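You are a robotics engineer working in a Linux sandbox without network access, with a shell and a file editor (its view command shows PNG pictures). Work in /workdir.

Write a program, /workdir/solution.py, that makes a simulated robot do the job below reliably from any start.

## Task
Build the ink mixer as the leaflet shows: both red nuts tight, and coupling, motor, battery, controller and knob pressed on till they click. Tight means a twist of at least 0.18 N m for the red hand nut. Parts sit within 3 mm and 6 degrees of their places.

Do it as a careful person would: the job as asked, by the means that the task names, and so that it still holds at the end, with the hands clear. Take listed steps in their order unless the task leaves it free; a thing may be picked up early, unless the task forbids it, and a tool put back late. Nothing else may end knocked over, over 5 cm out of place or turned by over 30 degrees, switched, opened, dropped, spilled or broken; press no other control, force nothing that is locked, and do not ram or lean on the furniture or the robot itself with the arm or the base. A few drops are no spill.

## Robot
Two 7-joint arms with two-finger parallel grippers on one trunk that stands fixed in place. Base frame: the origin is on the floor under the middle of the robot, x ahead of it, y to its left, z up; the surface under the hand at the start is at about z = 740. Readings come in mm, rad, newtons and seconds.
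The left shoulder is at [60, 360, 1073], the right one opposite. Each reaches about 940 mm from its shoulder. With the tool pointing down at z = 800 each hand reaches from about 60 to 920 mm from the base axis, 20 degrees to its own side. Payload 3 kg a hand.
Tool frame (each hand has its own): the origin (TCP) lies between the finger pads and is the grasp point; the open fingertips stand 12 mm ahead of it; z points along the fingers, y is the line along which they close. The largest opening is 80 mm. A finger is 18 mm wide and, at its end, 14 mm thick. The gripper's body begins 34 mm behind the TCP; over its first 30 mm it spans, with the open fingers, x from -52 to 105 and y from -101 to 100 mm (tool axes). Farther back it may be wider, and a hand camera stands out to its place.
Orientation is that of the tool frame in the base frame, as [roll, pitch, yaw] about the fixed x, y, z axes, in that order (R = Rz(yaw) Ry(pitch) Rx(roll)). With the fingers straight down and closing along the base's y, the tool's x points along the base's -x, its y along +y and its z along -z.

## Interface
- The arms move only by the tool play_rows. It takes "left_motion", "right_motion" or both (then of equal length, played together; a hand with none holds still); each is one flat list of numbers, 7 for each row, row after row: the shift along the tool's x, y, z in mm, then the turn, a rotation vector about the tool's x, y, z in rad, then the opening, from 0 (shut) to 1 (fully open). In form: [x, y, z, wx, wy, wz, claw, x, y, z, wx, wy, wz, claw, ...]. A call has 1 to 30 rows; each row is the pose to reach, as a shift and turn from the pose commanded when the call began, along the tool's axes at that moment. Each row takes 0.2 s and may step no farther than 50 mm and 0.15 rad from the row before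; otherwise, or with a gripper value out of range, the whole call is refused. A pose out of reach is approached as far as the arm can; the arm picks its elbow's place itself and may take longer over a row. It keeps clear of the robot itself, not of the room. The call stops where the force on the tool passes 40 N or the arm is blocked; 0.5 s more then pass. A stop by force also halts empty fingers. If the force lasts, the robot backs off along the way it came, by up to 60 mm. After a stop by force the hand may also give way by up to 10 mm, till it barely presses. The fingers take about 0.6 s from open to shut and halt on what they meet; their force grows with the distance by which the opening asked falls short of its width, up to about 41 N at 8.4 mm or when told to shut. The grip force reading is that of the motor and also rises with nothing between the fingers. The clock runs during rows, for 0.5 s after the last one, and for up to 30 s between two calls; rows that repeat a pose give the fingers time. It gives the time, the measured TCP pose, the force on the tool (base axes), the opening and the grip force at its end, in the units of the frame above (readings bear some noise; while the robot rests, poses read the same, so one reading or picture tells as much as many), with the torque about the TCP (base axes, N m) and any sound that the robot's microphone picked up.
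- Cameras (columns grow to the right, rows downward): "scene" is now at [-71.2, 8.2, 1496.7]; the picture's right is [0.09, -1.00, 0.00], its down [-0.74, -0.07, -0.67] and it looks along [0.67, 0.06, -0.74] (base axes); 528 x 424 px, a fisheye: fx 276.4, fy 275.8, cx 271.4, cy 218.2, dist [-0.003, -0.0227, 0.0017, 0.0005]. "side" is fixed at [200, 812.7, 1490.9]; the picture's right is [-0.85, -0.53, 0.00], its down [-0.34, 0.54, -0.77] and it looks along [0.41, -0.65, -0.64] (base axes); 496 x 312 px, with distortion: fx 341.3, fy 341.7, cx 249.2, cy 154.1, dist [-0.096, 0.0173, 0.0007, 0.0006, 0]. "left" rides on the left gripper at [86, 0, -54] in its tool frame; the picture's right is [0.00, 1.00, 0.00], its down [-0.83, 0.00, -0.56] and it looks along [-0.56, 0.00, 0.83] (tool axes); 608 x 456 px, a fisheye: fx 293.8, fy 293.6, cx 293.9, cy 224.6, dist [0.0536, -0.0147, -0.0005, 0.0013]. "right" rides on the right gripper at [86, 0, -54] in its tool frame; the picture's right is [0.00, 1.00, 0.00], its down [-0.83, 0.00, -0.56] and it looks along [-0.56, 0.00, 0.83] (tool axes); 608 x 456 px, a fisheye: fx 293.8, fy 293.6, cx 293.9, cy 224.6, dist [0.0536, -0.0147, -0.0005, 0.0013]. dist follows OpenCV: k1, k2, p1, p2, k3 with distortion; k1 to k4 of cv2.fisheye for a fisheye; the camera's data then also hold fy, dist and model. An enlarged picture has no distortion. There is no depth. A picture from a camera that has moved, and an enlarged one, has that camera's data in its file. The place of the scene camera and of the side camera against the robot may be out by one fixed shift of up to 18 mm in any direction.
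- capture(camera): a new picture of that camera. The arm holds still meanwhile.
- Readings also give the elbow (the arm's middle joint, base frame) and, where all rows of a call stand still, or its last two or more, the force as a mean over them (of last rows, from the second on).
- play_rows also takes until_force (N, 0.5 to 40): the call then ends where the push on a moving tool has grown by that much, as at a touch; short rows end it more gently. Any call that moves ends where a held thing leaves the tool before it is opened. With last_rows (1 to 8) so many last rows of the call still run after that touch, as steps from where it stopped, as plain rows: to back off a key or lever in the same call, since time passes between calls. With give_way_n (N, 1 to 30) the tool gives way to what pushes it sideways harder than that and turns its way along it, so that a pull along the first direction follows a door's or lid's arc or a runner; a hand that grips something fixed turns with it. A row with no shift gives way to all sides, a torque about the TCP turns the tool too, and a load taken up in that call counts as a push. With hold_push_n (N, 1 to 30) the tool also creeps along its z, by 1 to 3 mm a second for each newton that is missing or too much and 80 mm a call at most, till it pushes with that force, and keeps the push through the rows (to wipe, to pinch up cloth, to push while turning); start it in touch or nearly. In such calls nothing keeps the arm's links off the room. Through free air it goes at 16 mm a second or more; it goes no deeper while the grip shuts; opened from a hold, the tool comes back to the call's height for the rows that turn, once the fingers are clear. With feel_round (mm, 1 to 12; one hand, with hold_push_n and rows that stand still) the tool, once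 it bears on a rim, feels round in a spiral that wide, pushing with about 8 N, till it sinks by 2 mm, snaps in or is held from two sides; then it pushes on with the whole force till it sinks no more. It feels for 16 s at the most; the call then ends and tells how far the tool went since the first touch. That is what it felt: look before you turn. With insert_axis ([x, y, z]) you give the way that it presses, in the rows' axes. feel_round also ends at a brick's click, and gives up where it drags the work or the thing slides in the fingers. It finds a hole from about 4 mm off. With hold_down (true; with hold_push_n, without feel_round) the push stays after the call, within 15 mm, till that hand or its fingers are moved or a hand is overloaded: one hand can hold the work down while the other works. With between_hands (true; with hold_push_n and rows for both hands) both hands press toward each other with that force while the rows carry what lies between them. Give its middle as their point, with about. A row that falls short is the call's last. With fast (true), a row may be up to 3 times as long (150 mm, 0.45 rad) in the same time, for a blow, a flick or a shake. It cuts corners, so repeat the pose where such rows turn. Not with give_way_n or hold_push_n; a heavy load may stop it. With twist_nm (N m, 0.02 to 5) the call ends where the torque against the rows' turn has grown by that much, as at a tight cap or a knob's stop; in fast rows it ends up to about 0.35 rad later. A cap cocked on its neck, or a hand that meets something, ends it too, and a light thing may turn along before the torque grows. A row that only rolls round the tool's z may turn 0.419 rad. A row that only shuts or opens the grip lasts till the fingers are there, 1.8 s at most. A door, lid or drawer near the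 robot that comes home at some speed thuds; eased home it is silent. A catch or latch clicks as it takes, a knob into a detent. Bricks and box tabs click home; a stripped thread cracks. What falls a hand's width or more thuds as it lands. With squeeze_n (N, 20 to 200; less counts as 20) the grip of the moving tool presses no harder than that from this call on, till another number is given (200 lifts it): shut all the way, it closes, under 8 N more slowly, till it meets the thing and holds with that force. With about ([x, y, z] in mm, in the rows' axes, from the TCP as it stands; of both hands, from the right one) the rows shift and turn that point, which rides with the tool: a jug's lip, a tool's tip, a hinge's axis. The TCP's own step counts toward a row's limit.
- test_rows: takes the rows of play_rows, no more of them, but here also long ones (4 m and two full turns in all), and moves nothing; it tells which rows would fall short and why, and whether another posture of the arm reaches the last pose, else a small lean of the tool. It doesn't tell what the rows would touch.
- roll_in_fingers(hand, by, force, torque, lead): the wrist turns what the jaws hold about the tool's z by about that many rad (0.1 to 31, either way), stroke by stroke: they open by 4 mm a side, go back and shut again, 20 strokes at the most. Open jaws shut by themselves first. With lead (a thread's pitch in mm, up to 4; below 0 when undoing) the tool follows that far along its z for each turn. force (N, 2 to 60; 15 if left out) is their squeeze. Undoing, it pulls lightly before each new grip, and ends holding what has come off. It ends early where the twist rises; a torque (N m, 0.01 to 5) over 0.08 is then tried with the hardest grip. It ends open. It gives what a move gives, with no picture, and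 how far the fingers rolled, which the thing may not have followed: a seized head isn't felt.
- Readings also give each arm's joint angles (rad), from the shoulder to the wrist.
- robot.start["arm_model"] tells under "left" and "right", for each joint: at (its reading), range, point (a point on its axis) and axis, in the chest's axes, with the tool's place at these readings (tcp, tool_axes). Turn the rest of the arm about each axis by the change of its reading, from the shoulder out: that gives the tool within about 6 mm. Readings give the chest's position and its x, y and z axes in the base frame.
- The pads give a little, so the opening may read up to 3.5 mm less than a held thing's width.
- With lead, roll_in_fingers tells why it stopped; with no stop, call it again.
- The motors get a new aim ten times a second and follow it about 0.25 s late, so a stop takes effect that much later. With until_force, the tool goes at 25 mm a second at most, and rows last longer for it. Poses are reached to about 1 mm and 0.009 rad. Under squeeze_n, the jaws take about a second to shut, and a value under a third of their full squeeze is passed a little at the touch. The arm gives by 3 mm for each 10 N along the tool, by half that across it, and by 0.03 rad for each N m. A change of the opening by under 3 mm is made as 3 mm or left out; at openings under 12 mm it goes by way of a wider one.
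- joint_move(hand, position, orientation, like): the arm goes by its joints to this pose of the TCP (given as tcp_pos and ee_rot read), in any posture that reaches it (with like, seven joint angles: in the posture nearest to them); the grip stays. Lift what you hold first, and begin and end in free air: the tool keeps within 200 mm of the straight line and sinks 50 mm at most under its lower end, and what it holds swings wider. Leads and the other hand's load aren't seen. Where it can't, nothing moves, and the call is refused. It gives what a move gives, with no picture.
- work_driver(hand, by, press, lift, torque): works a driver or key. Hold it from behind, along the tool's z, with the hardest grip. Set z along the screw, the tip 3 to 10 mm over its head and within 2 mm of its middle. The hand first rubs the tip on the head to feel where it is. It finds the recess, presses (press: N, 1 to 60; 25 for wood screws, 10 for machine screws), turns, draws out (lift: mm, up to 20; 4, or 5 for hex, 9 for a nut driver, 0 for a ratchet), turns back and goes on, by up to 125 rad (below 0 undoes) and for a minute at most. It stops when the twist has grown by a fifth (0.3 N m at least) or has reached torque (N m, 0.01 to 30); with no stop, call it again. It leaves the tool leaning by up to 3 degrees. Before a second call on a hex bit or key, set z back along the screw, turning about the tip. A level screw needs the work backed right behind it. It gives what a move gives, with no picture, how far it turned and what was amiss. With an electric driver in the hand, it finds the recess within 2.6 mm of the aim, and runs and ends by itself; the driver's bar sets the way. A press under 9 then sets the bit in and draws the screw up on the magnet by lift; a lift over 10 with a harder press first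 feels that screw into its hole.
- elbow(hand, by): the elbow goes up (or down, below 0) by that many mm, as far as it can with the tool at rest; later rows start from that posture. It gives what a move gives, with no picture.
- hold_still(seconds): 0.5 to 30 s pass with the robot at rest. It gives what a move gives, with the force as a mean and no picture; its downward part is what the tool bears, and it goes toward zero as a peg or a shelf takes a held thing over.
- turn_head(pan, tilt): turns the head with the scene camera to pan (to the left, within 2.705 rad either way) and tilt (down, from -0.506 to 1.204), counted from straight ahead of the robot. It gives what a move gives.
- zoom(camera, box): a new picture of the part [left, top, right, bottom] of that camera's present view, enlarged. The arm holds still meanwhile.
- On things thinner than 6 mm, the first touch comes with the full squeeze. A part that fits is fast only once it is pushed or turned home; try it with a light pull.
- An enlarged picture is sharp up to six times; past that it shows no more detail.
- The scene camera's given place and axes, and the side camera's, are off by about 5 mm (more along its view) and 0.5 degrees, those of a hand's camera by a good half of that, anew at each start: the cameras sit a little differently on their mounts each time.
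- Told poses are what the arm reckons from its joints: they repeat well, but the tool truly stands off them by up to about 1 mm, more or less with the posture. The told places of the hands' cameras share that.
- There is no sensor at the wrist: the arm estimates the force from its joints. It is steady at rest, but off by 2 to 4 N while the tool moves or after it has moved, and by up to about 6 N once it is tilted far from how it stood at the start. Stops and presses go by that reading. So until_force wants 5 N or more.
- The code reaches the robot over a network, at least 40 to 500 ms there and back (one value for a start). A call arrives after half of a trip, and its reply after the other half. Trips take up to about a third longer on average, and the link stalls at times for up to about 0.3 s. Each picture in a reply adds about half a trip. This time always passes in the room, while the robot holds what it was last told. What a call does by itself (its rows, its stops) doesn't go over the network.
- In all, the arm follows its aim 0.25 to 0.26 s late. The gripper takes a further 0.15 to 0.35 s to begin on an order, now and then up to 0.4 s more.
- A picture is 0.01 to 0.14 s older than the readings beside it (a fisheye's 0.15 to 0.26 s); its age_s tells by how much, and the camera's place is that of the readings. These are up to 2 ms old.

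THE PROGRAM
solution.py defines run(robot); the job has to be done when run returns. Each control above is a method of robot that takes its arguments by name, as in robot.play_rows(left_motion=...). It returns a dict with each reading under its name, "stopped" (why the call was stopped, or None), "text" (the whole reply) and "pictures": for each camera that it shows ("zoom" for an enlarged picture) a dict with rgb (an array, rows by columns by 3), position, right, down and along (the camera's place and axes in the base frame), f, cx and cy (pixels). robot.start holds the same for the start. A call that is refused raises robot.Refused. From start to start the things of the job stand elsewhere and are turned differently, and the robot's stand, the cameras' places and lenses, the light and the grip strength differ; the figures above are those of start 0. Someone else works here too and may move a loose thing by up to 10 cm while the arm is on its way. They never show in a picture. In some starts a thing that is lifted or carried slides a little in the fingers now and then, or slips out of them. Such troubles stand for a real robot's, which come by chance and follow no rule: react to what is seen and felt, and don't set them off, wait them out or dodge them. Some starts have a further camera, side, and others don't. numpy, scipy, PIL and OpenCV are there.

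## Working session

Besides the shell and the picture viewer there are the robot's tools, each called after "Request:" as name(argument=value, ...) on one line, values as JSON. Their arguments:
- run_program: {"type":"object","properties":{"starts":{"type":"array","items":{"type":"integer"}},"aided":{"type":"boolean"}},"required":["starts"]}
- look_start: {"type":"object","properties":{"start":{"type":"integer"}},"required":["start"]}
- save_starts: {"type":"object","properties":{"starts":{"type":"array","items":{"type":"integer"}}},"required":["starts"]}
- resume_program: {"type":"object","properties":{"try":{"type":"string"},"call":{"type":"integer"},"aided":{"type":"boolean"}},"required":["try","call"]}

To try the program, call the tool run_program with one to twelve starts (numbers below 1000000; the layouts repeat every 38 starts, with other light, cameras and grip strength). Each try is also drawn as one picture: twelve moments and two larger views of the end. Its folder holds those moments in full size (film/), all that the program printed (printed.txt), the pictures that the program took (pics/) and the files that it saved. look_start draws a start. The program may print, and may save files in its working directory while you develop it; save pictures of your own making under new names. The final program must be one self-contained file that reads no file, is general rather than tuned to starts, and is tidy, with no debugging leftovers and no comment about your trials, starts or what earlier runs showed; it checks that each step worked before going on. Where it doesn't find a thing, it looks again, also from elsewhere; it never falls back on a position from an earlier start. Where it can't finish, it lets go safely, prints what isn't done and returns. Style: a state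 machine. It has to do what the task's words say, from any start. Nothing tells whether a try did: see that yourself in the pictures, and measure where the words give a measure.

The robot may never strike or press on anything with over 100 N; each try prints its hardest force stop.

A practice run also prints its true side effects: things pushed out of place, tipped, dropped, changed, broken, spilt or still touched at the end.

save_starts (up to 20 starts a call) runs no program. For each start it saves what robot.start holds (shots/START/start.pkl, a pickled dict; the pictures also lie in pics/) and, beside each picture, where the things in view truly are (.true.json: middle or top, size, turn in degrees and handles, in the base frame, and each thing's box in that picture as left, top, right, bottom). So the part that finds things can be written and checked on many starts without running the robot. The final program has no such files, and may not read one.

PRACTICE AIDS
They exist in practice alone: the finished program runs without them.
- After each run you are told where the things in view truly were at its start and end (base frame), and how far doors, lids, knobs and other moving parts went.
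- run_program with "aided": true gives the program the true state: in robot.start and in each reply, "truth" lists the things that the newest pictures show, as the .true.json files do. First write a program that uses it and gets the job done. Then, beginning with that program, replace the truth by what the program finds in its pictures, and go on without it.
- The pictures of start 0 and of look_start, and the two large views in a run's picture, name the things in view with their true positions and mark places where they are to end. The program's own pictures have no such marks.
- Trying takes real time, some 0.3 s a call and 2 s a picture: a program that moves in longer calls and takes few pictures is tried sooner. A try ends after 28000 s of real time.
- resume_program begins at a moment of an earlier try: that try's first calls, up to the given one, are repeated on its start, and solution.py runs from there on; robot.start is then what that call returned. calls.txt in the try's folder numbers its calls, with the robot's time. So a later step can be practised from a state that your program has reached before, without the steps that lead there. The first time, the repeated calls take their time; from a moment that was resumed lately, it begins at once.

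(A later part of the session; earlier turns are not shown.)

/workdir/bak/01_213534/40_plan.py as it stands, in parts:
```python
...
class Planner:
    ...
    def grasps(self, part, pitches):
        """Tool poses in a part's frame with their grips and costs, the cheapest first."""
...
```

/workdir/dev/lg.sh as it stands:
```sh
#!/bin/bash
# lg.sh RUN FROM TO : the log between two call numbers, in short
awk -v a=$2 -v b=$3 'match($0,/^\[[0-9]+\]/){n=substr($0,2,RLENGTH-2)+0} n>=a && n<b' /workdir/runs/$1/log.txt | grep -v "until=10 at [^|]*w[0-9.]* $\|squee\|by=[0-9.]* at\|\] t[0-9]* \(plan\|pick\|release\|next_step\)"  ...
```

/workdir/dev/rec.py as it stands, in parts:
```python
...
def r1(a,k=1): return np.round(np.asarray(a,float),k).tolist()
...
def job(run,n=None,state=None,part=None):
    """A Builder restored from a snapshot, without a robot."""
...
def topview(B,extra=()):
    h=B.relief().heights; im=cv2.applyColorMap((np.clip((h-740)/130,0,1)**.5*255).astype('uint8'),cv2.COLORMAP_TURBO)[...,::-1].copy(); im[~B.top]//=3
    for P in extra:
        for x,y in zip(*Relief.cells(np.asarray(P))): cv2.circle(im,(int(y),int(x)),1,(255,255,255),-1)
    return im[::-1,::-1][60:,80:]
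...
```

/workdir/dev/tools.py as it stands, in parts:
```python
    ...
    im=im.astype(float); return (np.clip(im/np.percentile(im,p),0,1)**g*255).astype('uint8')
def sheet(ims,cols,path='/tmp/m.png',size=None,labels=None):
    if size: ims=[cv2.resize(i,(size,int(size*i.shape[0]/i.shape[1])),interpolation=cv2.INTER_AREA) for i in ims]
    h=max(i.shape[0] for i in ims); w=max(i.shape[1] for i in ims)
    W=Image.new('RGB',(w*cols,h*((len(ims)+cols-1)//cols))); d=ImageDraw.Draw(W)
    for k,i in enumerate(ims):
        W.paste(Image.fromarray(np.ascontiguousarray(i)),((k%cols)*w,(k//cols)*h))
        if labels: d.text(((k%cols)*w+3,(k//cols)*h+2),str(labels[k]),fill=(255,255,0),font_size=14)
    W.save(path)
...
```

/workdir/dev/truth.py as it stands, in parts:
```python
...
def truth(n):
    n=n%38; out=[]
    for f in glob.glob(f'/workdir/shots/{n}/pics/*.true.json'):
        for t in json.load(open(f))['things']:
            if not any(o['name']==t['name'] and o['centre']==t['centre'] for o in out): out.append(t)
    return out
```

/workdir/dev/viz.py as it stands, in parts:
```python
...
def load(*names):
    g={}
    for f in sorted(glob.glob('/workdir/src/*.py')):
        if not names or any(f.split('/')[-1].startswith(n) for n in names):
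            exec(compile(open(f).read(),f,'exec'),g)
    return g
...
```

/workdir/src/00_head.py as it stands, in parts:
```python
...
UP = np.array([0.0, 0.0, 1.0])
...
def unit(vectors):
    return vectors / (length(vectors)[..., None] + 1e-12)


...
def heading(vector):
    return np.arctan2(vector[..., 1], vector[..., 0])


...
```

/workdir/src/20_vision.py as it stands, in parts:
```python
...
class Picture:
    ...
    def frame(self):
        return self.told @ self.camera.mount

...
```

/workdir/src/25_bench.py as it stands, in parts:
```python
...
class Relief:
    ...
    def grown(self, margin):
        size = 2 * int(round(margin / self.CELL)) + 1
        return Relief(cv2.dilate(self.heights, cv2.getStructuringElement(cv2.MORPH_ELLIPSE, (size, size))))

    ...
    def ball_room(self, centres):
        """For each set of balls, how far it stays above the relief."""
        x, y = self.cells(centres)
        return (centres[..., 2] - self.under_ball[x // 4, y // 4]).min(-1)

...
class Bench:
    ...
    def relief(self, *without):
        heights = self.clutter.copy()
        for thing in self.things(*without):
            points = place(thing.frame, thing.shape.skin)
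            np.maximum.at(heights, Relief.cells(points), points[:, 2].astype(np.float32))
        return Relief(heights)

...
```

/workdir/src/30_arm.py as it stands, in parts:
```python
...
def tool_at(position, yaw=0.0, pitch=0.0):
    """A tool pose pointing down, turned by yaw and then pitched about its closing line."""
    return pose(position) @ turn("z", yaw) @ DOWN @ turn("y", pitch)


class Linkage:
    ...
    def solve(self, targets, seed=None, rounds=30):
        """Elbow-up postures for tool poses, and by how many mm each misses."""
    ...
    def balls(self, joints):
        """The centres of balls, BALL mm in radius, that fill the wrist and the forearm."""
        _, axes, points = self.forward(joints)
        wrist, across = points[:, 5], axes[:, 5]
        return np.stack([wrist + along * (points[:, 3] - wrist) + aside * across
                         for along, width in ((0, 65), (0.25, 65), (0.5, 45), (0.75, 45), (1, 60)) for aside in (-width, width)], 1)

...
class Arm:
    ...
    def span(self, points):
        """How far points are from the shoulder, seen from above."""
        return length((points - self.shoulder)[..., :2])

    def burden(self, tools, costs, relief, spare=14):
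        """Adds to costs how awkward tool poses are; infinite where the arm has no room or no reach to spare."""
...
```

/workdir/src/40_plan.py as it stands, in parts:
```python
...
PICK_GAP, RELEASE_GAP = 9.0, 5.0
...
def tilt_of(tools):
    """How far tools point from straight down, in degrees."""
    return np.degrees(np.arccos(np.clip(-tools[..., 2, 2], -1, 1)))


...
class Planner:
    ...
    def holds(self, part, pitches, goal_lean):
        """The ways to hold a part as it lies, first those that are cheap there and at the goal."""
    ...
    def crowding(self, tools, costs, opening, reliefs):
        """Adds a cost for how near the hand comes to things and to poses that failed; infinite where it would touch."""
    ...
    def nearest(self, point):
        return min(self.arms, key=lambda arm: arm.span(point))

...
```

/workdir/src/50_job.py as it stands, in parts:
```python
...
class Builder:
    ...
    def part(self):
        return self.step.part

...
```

Request:
run_program(starts=[145,146,147,148,149,150])

```text
start 145: the program ran to its end; ended at 1449 s after 486 calls; force stops 0; side effects: none; picture: runs/034_start145/film.png
truly, at the start (base frame, mm): mixer stand middle [723.0, 49.0, 801.0], turned 0.0 degrees; mixing beaker middle [785.0, 542.0, 779.0], turned 49.0 degrees; stirring paddle middle [803.0, 344.0, 806.0], turned 127.0 degrees; splash lid middle [717.0, 235.0, 756.0], turned -106.0 degrees; spacer tube middle [747.0, 430.0, 792.0], turned 115.0 degrees; spacer tube middle [669.0, 536.0, 784.0], turned -173.0 degrees; mixer bridge middle [871.0, -233.0, 756.0], turned 177.0 degrees; shaft bush middle [693.0, 407.0, 756.0], turned -172.0 degrees; red hand nut middle [508.0, -55.0, 749.0], turned -146.0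 degrees; red hand nut middle [479.0, -190.0, 749.0], turned 108.0 degrees; drive coupling middle [614.0, 406.0, 757.0], turned 156.0 degrees; mixer motor middle [588.0, 259.0, 772.0], turned 37.0 degrees; battery pack middle [781.0, -361.0, 763.0], turned -174.0 degrees; speed controller middle [677.0, -105.0, 763.0], turned 40.0 degrees; speed knob middle [619.0, -238.0, 757.0], turned 60.0 degrees; mixer parts board middle [730.0, -225.0, 744.0], turned -90.0 degrees
truly, at the end (base frame, mm): mixer stand middle [589.0, 77.0, 801.0], turned -5.0 degrees; mixing beaker middle [580.0, 78.0, 789.0], turned -45.0 degrees; stirring paddle middle [580.0, 77.0, 816.0], turned 130.0 degrees; splash lid middle [580.0, 78.0, 826.0], turned -36.0 degrees; spacer tube middle [664.0, 71.0, 798.0], turned 110.0 degrees; spacer tube middle [514.0, 82.0, 798.0], turned -177.0 degrees; mixer bridge middle [589.0, 77.0, 850.0], turned -5.0 degrees; shaft bush middle [580.0, 77.0, 852.0], turned 167.0 degrees; red hand nut middle [514.0, 83.0, 861.0], turned 154.0 degrees; red hand nut middle [664.0, 71.0, 861.0], turned 97.0 degrees; drive coupling middle [580.0, 77.0, 872.0], turned 161.0 degrees; mixer motor middle [579.0, 78.0, 894.0], turned 92.0 degrees; battery pack middle [584.0, 134.0, 872.0], turned 175.0 degrees; speed controller middle [575.0, 22.0, 868.0], turned -5.0 degrees; speed knob middle [575.0, 22.0, 883.0], turned 55.0 degrees; yellow t-shirt middle [475.0, -633.0, 772.0], its own corners (two of the hem, then the upper outer ends) [[470.0, -554.0, 741.0], [479.0, -626.0, 741.0], [376.0, -682.0, 741.0], [551.0, -578.0, 741.0]], the middle of its top edge [452.0, -717.0, 745.0], 21% lying open

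start 146: the program ran to its end; ended at 1640 s after 536 calls; force stops 0; side effects: none; picture: runs/034_start146/film.png
truly, at the start (base frame, mm): mixer stand middle [679.0, 187.0, 801.0], turned -95.0 degrees; mixing beaker middle [780.0, 550.0, 783.0], turned -90.0 degrees; stirring paddle middle [635.0, 470.0, 806.0], turned 155.0 degrees; splash lid middle [795.0, 409.0, 756.0], turned -103.0 degrees; spacer tube middle [619.0, 593.0, 792.0], turned 21.0 degrees; spacer tube middle [727.0, 609.0, 792.0], turned -23.0 degrees; mixer bridge middle [746.0, -90.0, 756.0], turned -89.0 degrees; shaft bush middle [721.0, 438.0, 756.0], turned -50.0 degrees; red hand nut middle [508.0, -11.0, 757.0], turned -162.0 degrees; red hand nut middle [407.0, -133.0, 749.0], turned -46.0 degrees; drive coupling middle [499.0, 464.0, 753.0], turned -158.0 degrees; mixer motor middle [546.0, 330.0, 772.0], turned -83.0 degrees; battery pack middle [594.0, 29.0, 763.0], turned 30.0 degrees; speed controller middle [688.0, -232.0, 763.0], turned -20.0 degrees; speed knob middle [468.0, -154.0, 749.0], turned 110.0 degrees; mixer parts board middle [672.0, -116.0, 744.0], turned -89.0 degrees
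truly, at the end (base frame, mm): mixer stand middle [656.0, 184.0, 801.0], turned -93.0 degrees; mixing beaker middle [657.0, 194.0, 789.0], turned -124.0 degrees; stirring paddle middle [657.0, 194.0, 816.0], turned 162.0 degrees; splash lid middle [657.0, 195.0, 826.0], turned -121.0 degrees; spacer tube middle [660.0, 259.0, 798.0], turned 18.0 degrees; spacer tube middle [652.0, 109.0, 798.0], turned -26.0 degrees; mixer bridge middle [656.0, 184.0, 850.0], turned -93.0 degrees; shaft bush middle [657.0, 194.0, 852.0], turned -48.0 degrees; red hand nut middle [660.0, 259.0, 861.0], turned -169.0 degrees; red hand nut middle [651.0, 109.0, 861.0], turned -48.0 degrees; drive coupling middle [657.0, 194.0, 872.0], turned -152.0 degrees; mixer motor middle [657.0, 194.0, 894.0], turned 87.0 degrees; battery pack middle [712.0, 191.0, 872.0], turned -93.0 degrees; speed controller middle [601.0, 197.0, 868.0], turned 87.0 degrees; speed knob middle [601.0, 197.0, 883.0], turned 109.0 degrees; yellow t-shirt middle [425.0, -533.0, 772.0], its own corners (two of the hem, then the upper outer ends) [[420.0, -454.0, 741.0], [429.0, -526.0, 741.0], [326.0, -582.0, 741.0], [501.0, -478.0, 741.0]], the middle of its top edge [402.0, -617.0, 745.0], 21% lying open

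start 147: the program ran to its end; ended at 1523 s after 536 calls; force stops 0; side effects: none; picture: runs/034_start147/film.png
truly, at the start (base frame, mm): mixer stand middle [714.0, 178.0, 801.0], turned -81.0 degrees; mixing beaker middle [636.0, 512.0, 783.0], turned -37.0 degrees; stirring paddle middle [761.0, 426.0, 806.0], turned -53.0 degrees; splash lid middle [675.0, 385.0, 756.0], turned -90.0 degrees; spacer tube middle [709.0, 532.0, 792.0], turned 136.0 degrees; spacer tube middle [659.0, 674.0, 752.0], turned -1.0 degrees; mixer bridge middle [739.0, -78.0, 756.0], turned 92.0 degrees; shaft bush middle [607.0, 638.0, 748.0], turned -85.0 degrees; red hand nut middle [452.0, -16.0, 749.0], turned 79.0 degrees; red hand nut middle [512.0, -200.0, 757.0], turned 154.0 degrees; drive coupling middle [530.0, 626.0, 753.0], turned -42.0 degrees; mixer motor middle [596.0, 351.0, 772.0], turned 8.0 degrees; battery pack middle [686.0, -288.0, 761.0], turned -126.0 degrees; speed controller middle [582.0, -56.0, 763.0], turned -75.0 degrees; speed knob middle [580.0, -222.0, 757.0], turned 139.0 degrees; mixer parts board middle [680.0, -125.0, 744.0], turned -90.0 degrees
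truly, at the end (base frame, mm): mixer stand middle [538.0, 164.0, 801.0], turned -89.0 degrees; mixing beaker middle [538.0, 174.0, 789.0], turned -35.0 degrees; stirring paddle middle [539.0, 174.0, 816.0], turned -58.0 degrees; splash lid middle [539.0, 173.0, 826.0], turned -13.0 degrees; spacer tube middle [536.0, 239.0, 798.0], turned 137.0 degrees; spacer tube middle [539.0, 89.0, 798.0], turned 76.0 degrees; mixer bridge middle [538.0, 164.0, 850.0], turned -89.0 degrees; shaft bush middle [539.0, 175.0, 852.0], turned -76.0 degrees; red hand nut middle [539.0, 89.0, 861.0], turned 72.0 degrees; red hand nut middle [536.0, 239.0, 861.0], turned 111.0 degrees; drive coupling middle [539.0, 174.0, 872.0], turned -43.0 degrees; mixer motor middle [538.0, 174.0, 894.0], turned 84.0 degrees; battery pack middle [594.0, 175.0, 872.0], turned -89.0 degrees; speed controller middle [482.0, 173.0, 868.0], turned -89.0 degrees; speed knob middle [482.0, 173.0, 883.0], turned 154.0 degrees; yellow t-shirt middle [425.0, -533.0, 772.0], its own corners (two of the hem, then the upper outer ends) [[420.0, -454.0, 741.0], [429.0, -526.0, 741.0], [326.0, -582.0, 741.0], [501.0, -478.0, 741.0]], the middle of its top edge [402.0, -617.0, 745.0], 21% lying open

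start 148: the program ran to its end; ended at 658 s after 247 calls; force stops 1, the hardest at 40 N; side effects: none; picture: runs/034_start148/film.png
truly, at the start (base frame, mm): mixer stand middle [798.0, 73.0, 801.0], turned 116.0 degrees; mixing beaker middle [833.0, 536.0, 780.0], turned 149.0 degrees; stirring paddle middle [844.0, 366.0, 806.0], turned 102.0 degrees; splash lid middle [937.0, 461.0, 756.0], turned -9.0 degrees; spacer tube middle [720.0, 370.0, 792.0], turned 112.0 degrees; spacer tube middle [694.0, 577.0, 752.0], turned 1.0 degrees; mixer bridge middle [883.0, -246.0, 756.0], turned -177.0 degrees; shaft bush middle [717.0, 415.0, 756.0], turned 175.0 degrees; red hand nut middle [646.0, -30.0, 749.0], turned -126.0 degrees; red hand nut middle [698.0, -216.0, 757.0], turned 60.0 degrees; drive coupling middle [641.0, 505.0, 757.0], turned 44.0 degrees; mixer motor middle [629.0, 305.0, 772.0], turned -168.0 degrees; battery pack middle [734.0, -374.0, 763.0], turned -96.0 degrees; speed controller middle [702.0, -142.0, 763.0], turned -157.0 degrees; speed knob middle [543.0, -284.0, 749.0], turned -88.0 degrees; mixer parts board middle [780.0, 365.0, 752.0], turned -90.0 degrees
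truly, at the end (base frame, mm): mixer stand middle [596.0, 52.0, 801.0], turned 120.0 degrees; mixing beaker middle [601.0, 43.0, 789.0], turned 135.0 degrees; stirring paddle middle [601.0, 43.0, 816.0], turned 104.0 degrees; splash lid middle [937.0, 461.0, 756.0], turned -9.0 degrees; spacer tube middle [720.0, 370.0, 792.0], turned 112.0 degrees; spacer tube middle [694.0, 577.0, 752.0], turned 1.0 degrees; mixer bridge middle [883.0, -246.0, 756.0], turned -177.0 degrees; shaft bush middle [717.0, 415.0, 756.0], turned 175.0 degrees; red hand nut middle [539.0, 430.0, 749.0], turned -89.0 degrees; red hand nut middle [698.0, -216.0, 757.0], turned 60.0 degrees; drive coupling middle [641.0, 505.0, 757.0], turned 44.0 degrees; mixer motor middle [626.0, 311.0, 772.0], turned 121.0 degrees; battery pack middle [734.0, -374.0, 763.0], turned -96.0 degrees; speed controller middle [702.0, -142.0, 763.0], turned -157.0 degrees; speed knob middle [543.0, -284.0, 749.0], turned -88.0 degrees; yellow t-shirt middle [525.0, -633.0, 772.0], its own corners (two of the hem, then the upper outer ends) [[520.0, -554.0, 741.0], [529.0, -626.0, 741.0], [426.0, -682.0, 741.0], [601.0, -578.0, 741.0]], the middle of its top edge [502.0, -717.0, 745.0], 21% lying open
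Not done: lid, spacer, spacer, bridge, bush, nut, nut, coupling, motor, battery, controller, knob

start 149: the program ran to its end; ended at 1621 s after 491 calls; force stops 0; side effects: none; picture: runs/034_start149/film.png
truly, at the start (base frame, mm): mixer stand middle [611.0, 164.0, 801.0], turned 107.0 degrees; mixing beaker middle [605.0, 485.0, 783.0], turned -21.0 degrees; stirring paddle middle [780.0, 445.0, 806.0], turned -90.0 degrees; splash lid middle [831.0, 570.0, 756.0], turned 149.0 degrees; spacer tube middle [761.0, 600.0, 792.0], turned 47.0 degrees; spacer tube middle [759.0, 504.0, 792.0], turned 26.0 degrees; mixer bridge middle [755.0, -100.0, 756.0], turned -90.0 degrees; shaft bush middle [716.0, 434.0, 756.0], turned -119.0 degrees; red hand nut middle [520.0, -1.0, 757.0], turned -124.0 degrees; red hand nut middle [462.0, -146.0, 749.0], turned 34.0 degrees; drive coupling middle [533.0, 624.0, 754.0], turned 55.0 degrees; mixer motor middle [465.0, 320.0, 764.0], turned -146.0 degrees; battery pack middle [716.0, -283.0, 761.0], turned -168.0 degrees; speed controller middle [609.0, 3.0, 763.0], turned -39.0 degrees; speed knob middle [566.0, -227.0, 757.0], turned -89.0 degrees; mixer parts board middle [680.0, 465.0, 752.0], turned -90.0 degrees
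truly, at the end (base frame, mm): mixer stand middle [539.0, 165.0, 801.0], turned 99.0 degrees; mixing beaker middle [541.0, 155.0, 789.0], turned -26.0 degrees; stirring paddle middle [542.0, 154.0, 816.0], turned -96.0 degrees; splash lid middle [541.0, 154.0, 826.0], turned 114.0 degrees; spacer tube middle [552.0, 91.0, 798.0], turned 10.0 degrees; spacer tube middle [527.0, 239.0, 798.0], turned 21.0 degrees; mixer bridge middle [539.0, 165.0, 850.0], turned 99.0 degrees; shaft bush middle [541.0, 155.0, 852.0], turned -126.0 degrees; red hand nut middle [527.0, 239.0, 861.0], turned -155.0 degrees; red hand nut middle [552.0, 91.0, 861.0], turned -32.0 degrees; drive coupling middle [542.0, 154.0, 872.0], turned 55.0 degrees; mixer motor middle [540.0, 155.0, 894.0], turned 21.0 degrees; battery pack middle [485.0, 146.0, 872.0], turned -81.0 degrees; speed controller middle [596.0, 164.0, 868.0], turned 99.0 degrees; speed knob middle [596.0, 164.0, 883.0], turned 116.0 degrees; yellow t-shirt middle [425.0, -533.0, 772.0], its own corners (two of the hem, then the upper outer ends) [[420.0, -454.0, 741.0], [429.0, -526.0, 741.0], [326.0, -582.0, 741.0], [501.0, -478.0, 741.0]], the middle of its top edge [402.0, -617.0, 745.0], 21% lying open

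start 150: the program ran to its end; ended at 1531 s after 517 calls; force stops 0; side effects: none; picture: runs/034_start150/film.png
truly, at the start (base frame, mm): mixer stand middle [684.0, 156.0, 801.0], turned -11.0 degrees; mixing beaker middle [704.0, 533.0, 783.0], turned 179.0 degrees; stirring paddle middle [780.0, 445.0, 806.0], turned -90.0 degrees; splash lid middle [681.0, 413.0, 756.0], turned -92.0 degrees; spacer tube middle [731.0, 640.0, 784.0], turned 105.0 degrees; spacer tube middle [680.0, 590.0, 792.0], turned 134.0 degrees; mixer bridge middle [755.0, -100.0, 756.0], turned -90.0 degrees; shaft bush middle [621.0, 508.0, 756.0], turned -124.0 degrees; red hand nut middle [480.0, 64.0, 749.0], turned -143.0 degrees; red hand nut middle [443.0, -82.0, 749.0], turned -177.0 degrees; drive coupling middle [518.0, 445.0, 757.0], turned 5.0 degrees; mixer motor middle [421.0, 304.0, 764.0], turned 20.0 degrees; battery pack middle [642.0, -273.0, 763.0], turned -107.0 degrees; speed controller middle [718.0, -288.0, 760.0], turned -92.0 degrees; speed knob middle [587.0, -265.0, 757.0], turned -78.0 degrees; mixer parts board middle [680.0, 465.0, 752.0], turned -90.0 degrees
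truly, at the end (base frame, mm): mixer stand middle [542.0, 143.0, 801.0], turned -15.0 degrees; mixing beaker middle [532.0, 146.0, 789.0], turned -180.0 degrees; stirring paddle middle [533.0, 146.0, 816.0], turned -90.0 degrees; splash lid middle [532.0, 146.0, 826.0], turned -77.0 degrees; spacer tube middle [614.0, 124.0, 798.0], turned 106.0 degrees; spacer tube middle [469.0, 163.0, 798.0], turned 133.0 degrees; mixer bridge middle [542.0, 144.0, 850.0], turned -15.0 degrees; shaft bush middle [533.0, 146.0, 852.0], turned -120.0 degrees; red hand nut middle [614.0, 124.0, 861.0], turned -150.0 degrees; red hand nut middle [469.0, 162.0, 861.0], turned 148.0 degrees; drive coupling middle [533.0, 146.0, 872.0], turned 0.0 degrees; mixer motor middle [532.0, 146.0, 894.0], turned -133.0 degrees; battery pack middle [546.0, 200.0, 873.0], turned 165.0 degrees; speed controller middle [518.0, 92.0, 868.0], turned -15.0 degrees; speed knob middle [518.0, 92.0, 883.0], turned -77.0 degrees; yellow t-shirt middle [424.0, -533.0, 772.0], its own corners (two of the hem, then the upper outer ends) [[420.0, -454.0, 741.0], [428.0, -526.0, 741.0], [326.0, -582.0, 741.0], [501.0, -478.0, 741.0]], the middle of its top edge [402.0, -617.0, 745.0], 21% lying open
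```

```bash
cd /workdir && python3 dev/sum.py 034
```

```text
034_start145 t1444 DRAW_STAND@28 beak@72 padd@107 slid20/5 lid@131 spac@154 brid@199 bush@224 nut@248 f UNTWIST f coup@311 moto@334 S batt@377 S cont@422 knob@453 FINISH@485 
034_start146 t1635 DRAW_STAND@27 beak@59 SEARCH@65 padd@112 lid@133 spac@156 brid@201 bush@225 nut@253 f UNTWIST f coup@320 moto@343 S batt@386 S SLIP short404 PUT_BACK@403 DROPPED@405 SEARCH@405 S cont@467 knob@499 f FINISH@535 
034_start147 t1519 DRAW_STAND@27 beak@77 padd@110 lid@131 spac@156 S slid4/47 brid@219 bush@244 nut@269 f f coup@333 f moto@361 S batt@404 S UNTWIST cont@454 knob@492 f FINISH@535 
034_start148 t649 nut@27 S DRAW_STAND@47 FORCE DRAW_STAND@71 beak@107 SEARCH@116 padd@152 lid@175 NOPLAN MAKE_ROOM@179 SEARCH@179 NOPLAN MAKE_ROOM@191 SEARCH@191 NOPLAN MAKE_ROOM@203 SEARCH@203 NOPLAN MAKE_ROOM@234 SEARCH@234 NOPLAN GIVE_UP@246 FINISH@246 ['Not done: lid, spacer, spacer, bridge, bush, nut, nut, coupling, motor, battery, controller, knob']
034_start149 t1610 DRAW_STAND@27 beak@64 padd@96 lid@117 spac@142 f brid@189 bush@214 f nut@242 f f coup@304 moto@330 S batt@375 S cont@419 knob@452 FINISH@489 
034_start150 t1522 nut@27 S DRAW_STAND@48 beak@92 f padd@129 lid@150 spac@173 brid@219 f bush@247 nut@270 f f coup@331 moto@354 S batt@398 S UNTWIST f cont@452 knob@483 FINISH@515 
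```

```bash
cd /workdir; dev/lg.sh 034_start148 0 192 230 | head -60; dev/lg.sh 034_start150 420 453 200; dev/lg.sh 034_start146 398 420 230
```

```text
[0] t0 survey 
tune [3, 5, 7, 9, 11, 13, 16, 18, 20, 22, 24, 27] True sh0.53 d[797.4, 72.8, 739.9]
read_survey [3, 5, 7, 9, 11, 13, 16, 18, 20, 22, 24, 27] True
found bea(833,535 L11) pad(844,366 L0) lid(938,461 L1) spa(720,370 L0) spa(694,577 L90) bri(883,-246 L0) bus(717,415 L3) nut(698,-216 L2) nut(646,-30 L1) cou(641,505 L2) mot(629,305 L90) bat(734,-374 L90) con(702,-142 L1) kno(543,
mounts [([-0.8, 4.3, 2.7], [4.0, -3.0, 7.0]), ([0.6, -0.5, -6.3], [2.0, -2.0, -4.0])] stand [797.4, 73.1, 739.9]
[27] t68 clear_lane 
[27] t68 locate nut
recognise [29, 31] [645.9, -30.1, 741.3] L0.0 sh0.68 ev79 sc0.50 rival [646.3, -30.1, 765.3] L178.1 sh0.45 ev18 sc0.33
STAGE left w28 z18 tilt -0->0 lean 0->0 to [540.0, 430.0]
[40] t134 set_down nut
measure_hold [43] True sh0.80 d[-0.9, 0.7, 0.8] rot[1.0, -1.0, -0.0]
#44 l until=8 at [538.7, 430.2, 763.5] F[0.0, 1.0, 1.0] w27.6 
#45 l until=5 at [538.9, 429.9, 758.0] F[1.0, 1.0, 1.0] w27.6 row 6: TOUCH
[47] t148 clear_lane 
[47] t148 draw_stand 
track_mixer [50] True sh0.80 d[1.0, 0.2, -0.1] rot[-0.0, 1.0, 0.0]
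#68 l  at [671.5, 66.3, 767.6] F[-1.0, 0.0, 2.0] w25.7 row 4: the force on the tool passed its limit at 40 N (the readings are from after the stop)
track_mixer [71] True sh0.79 d[3.3, 0.2, 0.0] rot[0.0, -0.0, -16.0]
[71] t199 draw_stand 
track_mixer [73] True sh0.87 d[-0.3, -0.9, -0.1] rot[0.0, -1.0, -0.0]
track_mixer [88] True sh0.86 d[-1.4, -0.1, -0.2] rot[0.0, 0.0, 80.0]
[88] t232 tune_cameras 
tune [92, 94, 97] True sh0.79 d[-0.7, 0.5, -0.0]
tune [102, 104, 107] True sh0.80 d[0.2, 0.4, 0.0]
mounts [([-1.4, 3.5, 2.5], [4.0, -3.0, 8.0]), ([0.2, -1.5, -6.2], [1.0, -1.0, -3.0])] stand [595.4, 52.0, 739.5]
[107] t295 locate beaker
recognise [110, 112] [832.5, 529.1, 744.4] L11.1 sh0.78 ev242 sc0.56 rival [832.7, 542.7, 814.5] L169.0 sh0.86 ev210 sc0.63
recognise [110, 112, 114] [832.5, 529.1, 744.4] L11.1 sh0.52 ev123 sc0.37 rival [832.8, 542.7, 814.5] L169.0 sh0.57 ev121 sc0.40
recognise [110, 112, 114, 116] [832.8, 542.7, 814.5] L169.0 sh0.43 ev29 sc0.30 rival [832.5, 529.1, 744.4] L11.1 sh0.40 ev-6 sc0.27
[116] t324 search beaker
review [118, 120, 122, 124] 
found bea(886,580 L1) pad(844,366 L0) lid(938,461 L1) spa(720,370 L0) spa(694,577 L90) bri(883,-246 L0) bus(717,415 L3) nut(698,-216 L2) nut(540,430 L0) cou(641,505 L2) mot(629,305 L90) bat(734,-374 L90) con(702,-142 L1) kno(543,-
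[124] t350 locate beaker
recognise [126, 128] [885.5, 580.8, 739.6] L0.0 sh0.85 ev333 sc0.62 rival [885.5, 580.7, 810.9] L180.0 sh0.92 ev279 sc0.69
recognise [126, 128, 130] [885.5, 580.8, 739.5] L0.0 sh0.84 ev491 sc0.66 rival [885.6, 580.7, 810.8] L179.9 sh0.91 ev417 sc0.75
recognise [126, 128, 130, 132] [885.5, 580.7, 739.7] L0.0 sh0.85 ev660 sc0.70 rival [885.6, 580.7, 811.0] L180.0 sh0.92 ev558 sc0.79
SEAT left w56 z64 tilt -22->-22 lean 0->0 to [600.0, 43.0]
[138] t384 carry beaker
measure_hold [140] True sh0.84 d[0.0, 0.3, -0.2] rot[1.0, 6.0, -0.0]
track_mixer [140] True sh0.77 d[-0.1, 0.1, 0.1] rot[0.0, 1.0, 0.0]
measure_hold [143] True sh0.85 d[-0.3, -0.2, 0.9] rot[1.0, 19.0, -0.0]
track_mixer [143] True sh0.84 d[0.1, -0.1, -0.1] rot[1.0, -3.0, -0.0]
[143] t394 insert beaker
#145 l until=7 at [599.0, 43.7, 817.9] F[1.0, 1.0, 1.0] w55.9 row 2: TOUCH
[147] t402 check beaker
track_mixer [149, 152] True sh0.85 d[0.0, -0.3, -0.1] rot[-2.0, 3.0, 1.0]
seat error [-0.2, -0.2, 0.2] [600.7, 43.0, 753.6] L0.1 sh0.83 ev263 sc0.58 
[152] t414 locate paddle
recognise [156, 158] [843.9, 366.4, 747.8] L0.0 sh0.77 ev225 sc0.50 rival [844.9, 366.7, 748.0] L0.5 sh0.39 ev-7 sc0.25
SEAT left w12 z83 tilt 8->8 lean 0->0 to [601.0, 43.0]
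[164] t444 carry paddle
measure_hold [167] True sh0.73 d[0.2, -0.1, -0.5] rot[-0.0, -3.0, 0.0]
track_mixer [167] True sh0.76 d[0.1, 0.2, 0.5] rot[1.0, -3.0, -1.0]
[167] t450 insert paddle
#169 l until=7 at [601.1, 42.9, 840.5] F[2.0, 3.0, 1.0] w11.7 row 3: TOUCH
[171] t460 check paddle
track_mixer [173, 175] True sh0.80 d[-0.2, 0.1, -0.2] rot[0.0, 0.0, 3.0]
seat error [-0.3, -0.4, -0.3] [601.0, 43.2, 757.5] L0.1 sh0.76 ev193 sc0.49 
[175] t471 locate lid
recognise [177, 179] [937.0, 461.5, 747.5] L0.0 sh0.89 ev249 sc0.53 rival [951.2, 461.7, 751.9] L79.9 sh0.65 ev131 sc0.35
[421] t1297 locate battery
recognise [424, 426] [459.3, -49.4, 740.6] L0.1 sh0.82 ev278 sc0.51 rival [459.1, -48.7, 776.9] L178.8 sh0.75 ev187 sc0.40
SEAT left w50 z30 tilt 15->15 lean 0->0 to [547.0, 200.0]
#428 r posit=[540.0, -580.0, 1060.0] orien=[3.141592653589793, 0.0, 3.141592653589793] like=[-0.4293577699275263, -0.04606442220041247, -2.0624224164233844e-05, 2.1537411852711292, -9.577658286271367e
[435] t1333 carry battery
measure_hold [438] True sh0.63 d[-1.1, 0.5, 1.0] rot[-3.0, 5.0, 1.0]
track_mixer [438] True sh0.84 d[0.3, 0.0, -0.4] rot[0.0, -4.0, 1.0]
[438] t1342 insert battery
#440 l until=7 at [546.4, 198.8, 888.5] F[1.0, -1.0, -2.0] w49.9 row 2: TOUCH
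#441 l hold_=10 feel_=4 at [546.0, 199.2, 886.1] F[0.0, -1.0, 0.0] w49.9 went: [-0.6, 0.2, -1.3] | row 3: SANK
#442 l until=7 at [546.1, 199.2, 885.9] F[-0.0, -1.0, -0.0] w49.9 row 1: TOUCH
[442] t1352 press battery
#443 l until=30 at [546.3, 199.4, 882.7] F[1.0, -1.0, 0.0] w49.9 heard: snap | row 17: TOUCH
[445] t1358 check battery
track_mixer [449, 452] True sh0.72 d[0.0, -0.5, 0.3] rot[-5.0, 3.0, -2.0]
seat error [0.1, -0.4, 1.4] [547.1, 200.1, 853.6] L1.1 sh0.78 ev223 sc0.43 fast
[452] t1374 locate controller
recognise [456, 458] [717.4, -283.9, 745.9] L16.2 sh0.90 ev212 sc0.65 rival [717.4, -290.0, 767.0] L163.7 sh0.93 ev187 sc0.69
recognise [456, 458, 460] [717.4, -283.8, 745.9] L16.4 sh0.86 ev297 sc0.68 rival [717.3, -290.0, 767.1] L163.4 sh0.89 ev264 sc0.72
recognise [456, 458, 460, 462] [717.4, -283.8, 746.0] L16.4 sh0.86 ev379 sc0.71 rival [717.4, -290.0, 767.1] L163.5 sh0.89 ev337 sc0.75
[402] t1302 set_down battery
#403 r  at [595.5, 26.1, 837.0] F[-1.0, -2.0, -1.0] w29.8 row 4: the held thing left the tool
TRAVEL SHORT right miss 404 to [561.0, -51.0, 799.0] tilt 33 joints [0.1, 0.77, 0.44, 1.71, 0.57, 0.88, 1.04]
[403] t1304 put_back battery
[405] t1306 dropped battery
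[405] t1306 search battery
review [410, 412, 415, 417] 
found bat(586,25 L90) con(688,-232 L1) kno(468,-154 L3)
[417] t1343 locate battery
recognise [420, 423] [574.1, 41.4, 763.8] L90.2 sh0.87 ev285 sc0.64 rival [597.4, 9.5, 764.1] L92.4 sh0.52 ev74 sc0.38
```

View /workdir/runs/034_start148/film.png

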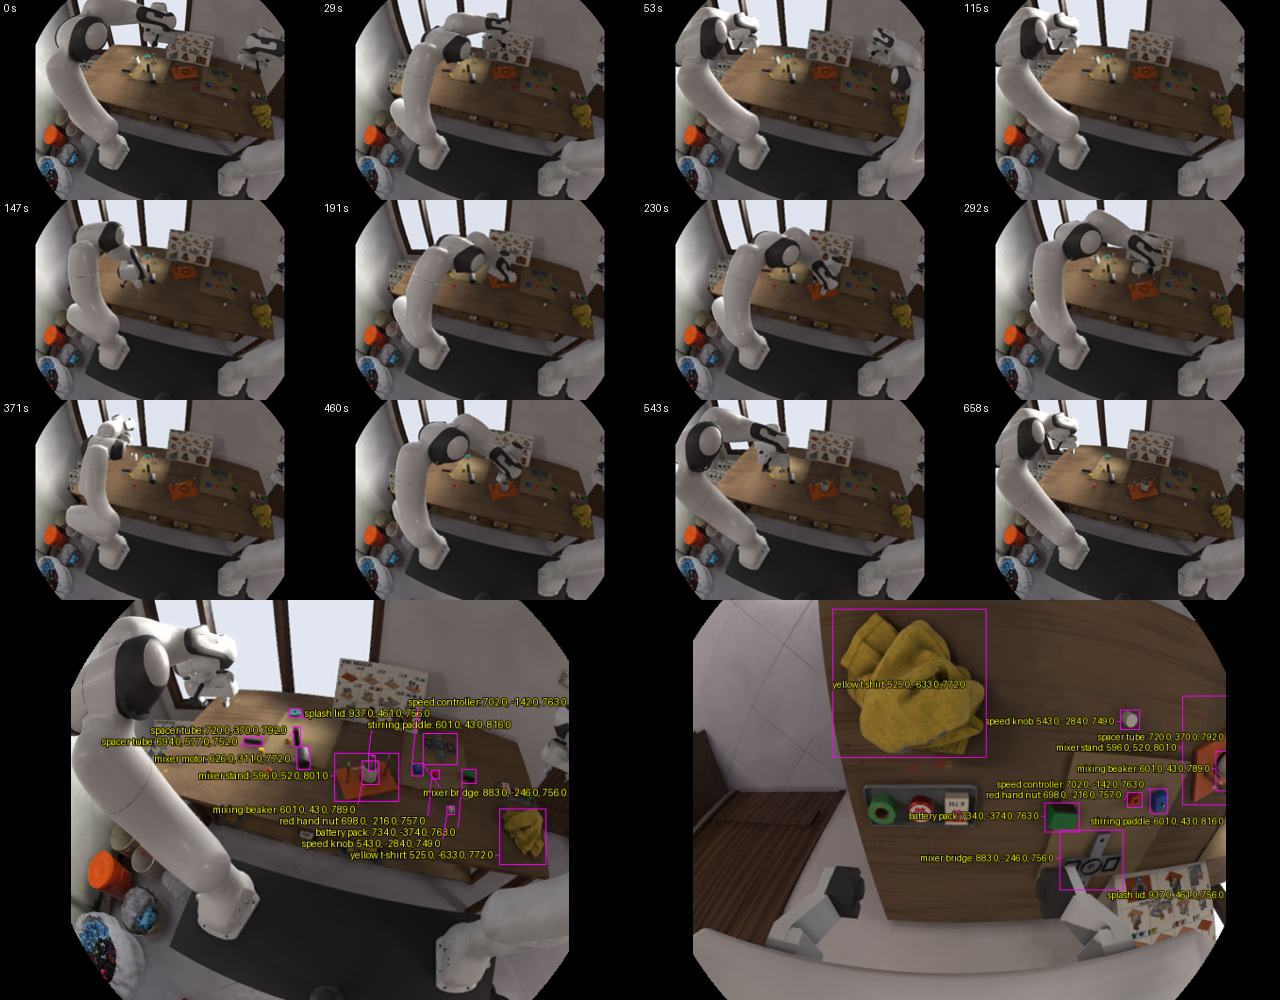

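```bash
cd /workdir/dev && cat > p1.py <<'E'
from rec import *
run,n=sys.argv[1],int(sys.argv[2])
J=job(run,n,'plan'); P=J.planner; part=J.part; B=J.bench
print(part.name,r1(part.frame[:3,3]),[r1(a.span(part.middle)) for a in P.arms])
around=B.relief(part); there=around.grown(2),around.grown(6),around.grown(12); here=B.relief().grown(2),*there[1:]
from collections import defaultdict
R=defaultdict(lambda:np.zeros(4,int))
for h in P.holds(part,range(-66,67,6),0):
    tools=part.frame@h.grasps
    picks=P.crowding(tools,h.costs,h.grip.width+2*PICK_GAP,here)
    t=int(round(tilt_of(h.grasps[0])*np.sign(h.grasps[0][2,0])))
    R[t]+=[np.isfinite(h.costs).sum(),np.isfinite(picks).sum(),sum(np.isfinite(a.burden(tools,h.costs,here[0])).sum() for a in P.arms),sum(np.isfinite(a.burden(tools,picks,here[0])).sum() for a in P.arms)]
for t in sorted(R): print(t,R[t])
Image.fromarray(topview(B,[part.points])).save('/tmp/m.png')
E
python3 p1.py 034_start148 179
```

```text
lid [937.0, 461.5, 747.5] [883.0, 1201.5]
-66 [324   0   0   0]
-60 [720   0   0   0]
-54 [696   0   0   0]
-48 [672   0  12   0]
-42 [792   0   3   0]
-36 [720   0   0   0]
-30 [696 224   0   0]
-24 [696 288   0   0]
-18 [672 288   0   0]
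-12 [216  96   0   0]
-6 [216  96   0   0]
0 [216  96   0   0]
6 [216  96   0   0]
12 [216  96   0   0]
18 [672 288   0   0]
24 [696 288   0   0]
30 [696 264   0   0]
36 [720 264   0   0]
42 [792 284   0   0]
48 [672 220   0   0]
54 [696 139   0   0]
60 [720  40   0   0]
66 [324   0   0   0]
```

View /tmp/m.png

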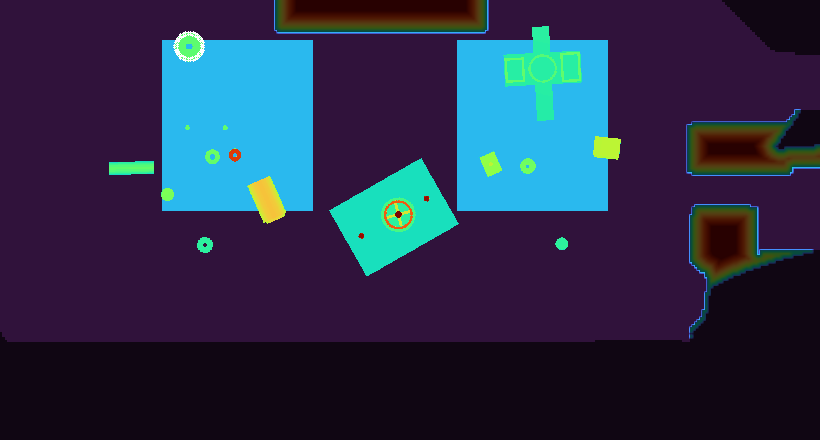

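```bash
cd /workdir/dev && cat > p2.py <<'E'
from rec import *
run,n=sys.argv[1],int(sys.argv[2])
J=job(run,n,'plan'); P=J.planner; part=J.part; B=J.bench; arm=P.nearest(part.middle); L=arm.linkage
rel=B.relief().grown(2)
b=heading(part.middle-arm.shoulder)
for pitch in (24,30,36,42,48,54,60):
  for dy in (-30,-15,0,15,30):
    T=tool_at(part.middle+(0,0,4),b+np.pi+np.radians(dy),np.radians(pitch))[None]
    out=[]
    for spare in (0,14):
        t=T.copy(); t[:,:3,3]+=spare*(unit((T[:,:3,3]-arm.shoulder)*(1,1,0))+UP)
        q,miss=L.solve(t); out.append('miss %.1f room %.0f wrist %.0f q%s'%(miss[0],rel.ball_room(L.balls(q))[0]-15,arm.span(t[0,:3,3]-210*t[0,:3,2]),r1(q[0],1)))
    if dy in(-15,0,15): print(pitch,dy,' | '.join(out))
E
python3 p2.py 034_start148 179; cd ..; python3 - <<'E'
import json,glob,numpy as np
# how far out the parts lie in all layouts
rows=[]
for f in sorted(glob.glob('shots/*/*scene*.true.json')+glob.glob('shots/*/pics/*scene*.true.json')):
    T=json.load(open(f)); T=T if isinstance(T,list) else T.get('things',T)
    for t in T:
        if isinstance(t,dict) and 'middle' in t and not any(k in t['name'] for k in('board','shirt','stand','leaf')):
            m=np.array(t['middle']); s=min(np.hypot(m[0]-60,m[1]-360),np.hypot(m[0]-60,m[1]+360))
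            if s>800: rows.append((round(s),f.split('/')[1],t['name'],m.round().tolist()))
for r in sorted(rows)[::-1][:30]: print(r)
E
```

```text
24 -15 miss 26.7 room 20 wrist 801 q[-0.1, 1.6, 0.1, 0.4, 0.1, 0.8, -3.5] | miss 36.1 room 35 wrist 815 q[-0.1, 1.6, 0.1, 0.3, 0.1, 0.8, -3.5]
24 0 miss 24.9 room 5 wrist 798 q[-0.1, 1.6, -0.0, 0.4, 0.0, 0.8, -3.1] | miss 34.1 room 24 wrist 812 q[-0.1, 1.6, -0.0, 0.4, 0.0, 0.8, -3.1]
24 15 miss 26.8 room -2 wrist 801 q[-0.1, 1.6, -0.1, 0.4, -0.1, 0.8, -2.8] | miss 36.1 room 14 wrist 815 q[-0.1, 1.6, -0.1, 0.3, -0.1, 0.8, -2.8]
30 -15 miss 8.3 room 2 wrist 782 q[-0.2, 1.4, 0.1, 0.7, 0.1, 0.5, -3.5] | miss 27.1 room 20 wrist 796 q[-0.2, 1.6, 0.1, 0.4, 0.1, 0.7, -3.5]
30 0 miss 6.0 room -18 wrist 778 q[-0.1, 1.5, -0.0, 0.6, 0.0, 0.5, -3.1] | miss 25.4 room 1 wrist 792 q[-0.1, 1.6, -0.0, 0.4, 0.0, 0.6, -3.1]
30 15 miss 9.7 room -26 wrist 782 q[-0.1, 1.7, -0.1, 0.3, -0.1, 0.7, -2.8] | miss 27.1 room -7 wrist 796 q[-0.1, 1.6, -0.1, 0.4, -0.1, 0.7, -2.8]
36 -15 miss 0.8 room -12 wrist 764 q[-0.2, 1.6, 0.1, 0.5, 0.2, 0.5, -3.6] | miss 13.6 room 2 wrist 778 q[-0.2, 1.7, 0.2, 0.3, 0.1, 0.6, -3.6]
36 0 miss 0.2 room -39 wrist 760 q[-0.1, 1.5, -0.0, 0.6, -0.0, 0.4, -3.1] | miss 44.6 room -20 wrist 774 q[-0.1, 1.6, -0.0, 0.5, 0.0, 0.5, -3.1]
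36 15 miss 0.8 room -52 wrist 764 q[-0.1, 1.6, -0.1, 0.5, -0.2, 0.5, -2.7] | miss 18.5 room -33 wrist 778 q[-0.1, 1.6, -0.2, 0.4, -0.1, 0.5, -2.7]
42 -15 miss 0.1 room -21 wrist 748 q[-0.2, 1.5, 0.2, 0.7, 0.3, 0.3, -3.8] | miss 5.5 room -9 wrist 762 q[-0.2, 1.5, 0.2, 0.7, 0.1, 0.3, -3.7]
42 0 miss 0.1 room -61 wrist 742 q[-0.1, 1.5, -0.0, 0.7, 0.0, 0.2, -3.1] | miss 4.3 room -45 wrist 756 q[-0.1, 1.6, -0.0, 0.4, 0.0, 0.4, -3.1]
42 15 miss 0.1 room -76 wrist 748 q[-0.0, 1.5, -0.2, 0.7, -0.3, 0.3, -2.5] | miss 5.3 room -58 wrist 762 q[-0.0, 1.5, -0.2, 0.7, -0.1, 0.3, -2.6]
48 -15 miss 0.1 room -25 wrist 733 q[-0.2, 1.5, 0.3, 0.7, 0.3, 0.1, 2.4] | miss 2.1 room -21 wrist 747 q[-0.2, 1.6, 0.3, 0.5, 0.2, 0.2, -3.8]
48 0 miss 0.1 room -83 wrist 727 q[-0.1, 1.5, -0.0, 0.8, 0.0, 0.0, -3.1] | miss 1.4 room -68 wrist 741 q[-0.1, 1.6, -0.0, 0.5, 0.0, 0.2, -3.1]
48 15 miss 0.1 room -98 wrist 733 q[-0.0, 1.5, -0.3, 0.7, -0.3, 0.1, -2.4] | miss 2.1 room -84 wrist 747 q[-0.0, 1.6, -0.3, 0.5, -0.2, 0.2, -2.5]
54 -15 miss 0.1 room -42 wrist 720 q[-0.3, 1.6, 0.5, 0.7, 0.4, 0.0, 2.2] | miss 1.6 room -25 wrist 734 q[-0.2, 1.6, 0.4, 0.5, 0.2, 0.2, 2.3]
54 0 miss 0.1 room -106 wrist 713 q[-0.1, 1.6, -0.0, 0.7, 0.0, -0.1, -3.1] | miss 4.9 room -90 wrist 727 q[-0.1, 1.6, -0.0, 0.6, 0.0, 0.0, -3.1]
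54 15 miss 0.1 room -113 wrist 720 q[0.0, 1.6, -0.5, 0.7, -0.4, 0.0, -2.2] | miss 1.6 room -107 wrist 734 q[-0.0, 1.6, -0.4, 0.5, -0.2, 0.2, -2.3]
60 -15 miss 0.2 room -112 wrist 709 q[-0.4, 1.6, 0.8, 0.7, 0.3, -0.1, 2.0] | miss 38.7 room -88 wrist 723 q[-0.3, 1.7, 0.7, 0.5, 0.3, 0.0, 2.0]
60 0 miss 0.6 room -129 wrist 701 q[-0.1, 1.7, 0.0, 0.6, 0.0, -0.1, -3.1] | miss 12.5 room -90 wrist 715 q[-0.1, 1.7, -0.0, 0.4, 0.0, -0.1, -3.1]
60 15 miss 0.2 room -120 wrist 709 q[0.1, 1.6, -0.8, 0.7, -0.3, -0.1, -2.0] | miss 38.9 room -107 wrist 723 q[0.0, 1.7, -0.7, 0.5, -0.3, 0.0, -2.0]
```

```bash
cd /workdir; ls shots | tr '\n' ' '; ls shots/34 shots/34/pics; python3 - <<'E'
import json,glob,numpy as np
rows={}
for f in sorted(glob.glob('shots/*/**/*.true.json',recursive=True)):
    T=json.load(open(f))
    if isinstance(T,dict): T=[v for v in T.values() if isinstance(v,list)][0]
    for t in T:
        key=[k for k in t if 'middle' in k]
        if key and not any(k in t['name'] for k in('board','shirt','stand','leaf')):
            m=np.array(t[key[0]]); s=min(np.hypot(m[0]-60,m[1]-360),np.hypot(m[0]-60,m[1]+360))
            if s>790: rows[(f.split('/')[1],t['name'],tuple(m.round()))]=round(s)
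for k,v in sorted(rows.items(),key=lambda e:-e[1])[:40]: print(v,k[0],k[1],[float(x) for x in k[2]])
E
```

```text
0 1 10 11 12 13 14 15 16 17 18 19 2 20 21 22 23 24 25 26 27 28 29 3 30 31 32 33 34 35 36 37 4 5 6 7 8 9 shots/34:
pics
start.pkl

shots/34/pics:
000_left.json
000_left.png
000_left.true.json
000_right.json
000_right.png
000_right.true.json
000_scene.json
000_scene.png
000_scene.true.json
000_side.json
000_side.png
000_side.true.json
```

```bash
cd /workdir; head -c 600 shots/34/pics/000_scene.true.json; echo; cat dev/truth.py | head -30
```

```text
{"time_s": 0.0, "things": [{"name": "mixer stand", "centre": [798.0, 73.0, 801.0], "size": [210.0, 150.0, 123.0], "yaw": 116.0, "tilt": 0, "foot_top_z": [740.0, 863.0], "box": [217, 198, 277, 247]}, {"name": "mixing beaker", "centre": [833.0, 536.0, 780.0], "size": [56.0, 56.0, 70.0], "yaw": 149.0, "tilt": 11, "foot_top_z": [738.0, 822.0], "box": [135, 206, 153, 226]}, {"name": "stirring paddle", "centre": [844.0, 366.0, 806.0], "size": [46.0, 46.0, 116.0], "yaw": 102.0, "tilt": 0, "foot_top_z": [748.0, 864.0], "box": [174, 198, 186, 223]}, {"name": "splash lid", "centre": [937.0, 461.0, 756.0
import json,glob
def truth(n):
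    n=n%38; out=[]
    for f in glob.glob(f'/workdir/shots/{n}/pics/*.true.json'):
        for t in json.load(open(f))['things']:
            if not any(o['name']==t['name'] and o['centre']==t['centre'] for o in out): out.append(t)
    return out
```

```bash
cd /workdir/dev; python3 - <<'E'
from truth import truth
import numpy as np
rows=[]
for n in range(38):
    for t in truth(n):
        if not any(k in t['name'] for k in('board','shirt','stand','leaf')):
            m=np.array(t['centre']); s=min(np.hypot(m[0]-60,m[1]-360),np.hypot(m[0]-60,m[1]+360))
            if s>790: rows.append((round(s),n,t['name'],t['centre'],t['tilt']))
for r in sorted(rows)[::-1][:36]: print(*r)
E
cd ..; grep -h "^\[.*\] t[0-9]* search\|review \[" runs/0[23]*/log.txt | wc -l
```

```text
883 34 splash lid [937.0, 461.0, 756.0] 0
855 25 shaft bush [883.0, 593.0, 756.0] 0
849 14 splash lid [909.0, 347.0, 756.0] 0
839 26 mixer bridge [842.0, -56.0, 756.0] 0
835 25 mixer bridge [850.0, -91.0, 756.0] 0
831 34 mixer bridge [883.0, -246.0, 756.0] 0
824 26 stirring paddle [880.0, 445.0, 806.0] 0
821 31 mixer bridge [871.0, -233.0, 756.0] 0
818 18 stirring paddle [878.0, 363.0, 806.0] 0
811 26 mixing beaker [854.0, 527.0, 783.0] 0
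811 18 mixer bridge [855.0, -200.0, 756.0] 0
810 10 mixing beaker [837.0, 588.0, 779.0] 11
808 0 splash lid [867.0, 407.0, 756.0] 0
807 28 mixer bridge [805.0, -50.0, 756.0] 0
807 8 mixer bridge [805.0, -50.0, 756.0] 0
806 14 mixing beaker [863.0, 424.0, 783.0] 0
804 14 mixer bridge [849.0, -207.0, 756.0] 0
802 4 mixing beaker [790.0, 691.0, 779.0] 10
799 35 splash lid [831.0, 570.0, 756.0] 0
798 20 mixing beaker [830.0, 568.0, 783.0] 0
796 25 splash lid [856.0, 340.0, 756.0] 0
795 25 spacer tube [833.0, 545.0, 792.0] 0
793 34 mixing beaker [833.0, 536.0, 780.0] 11
793 29 mixing beaker [830.0, 550.0, 783.0] 0
793 18 splash lid [846.0, 256.0, 756.0] 0
793 1 mixing beaker [830.0, 550.0, 783.0] 0
792 12 splash lid [827.0, 559.0, 748.0] 0
790 17 splash lid [843.0, 252.0, 756.0] 0
790 1 mixer bridge [798.0, -77.0, 756.0] 0
179
```

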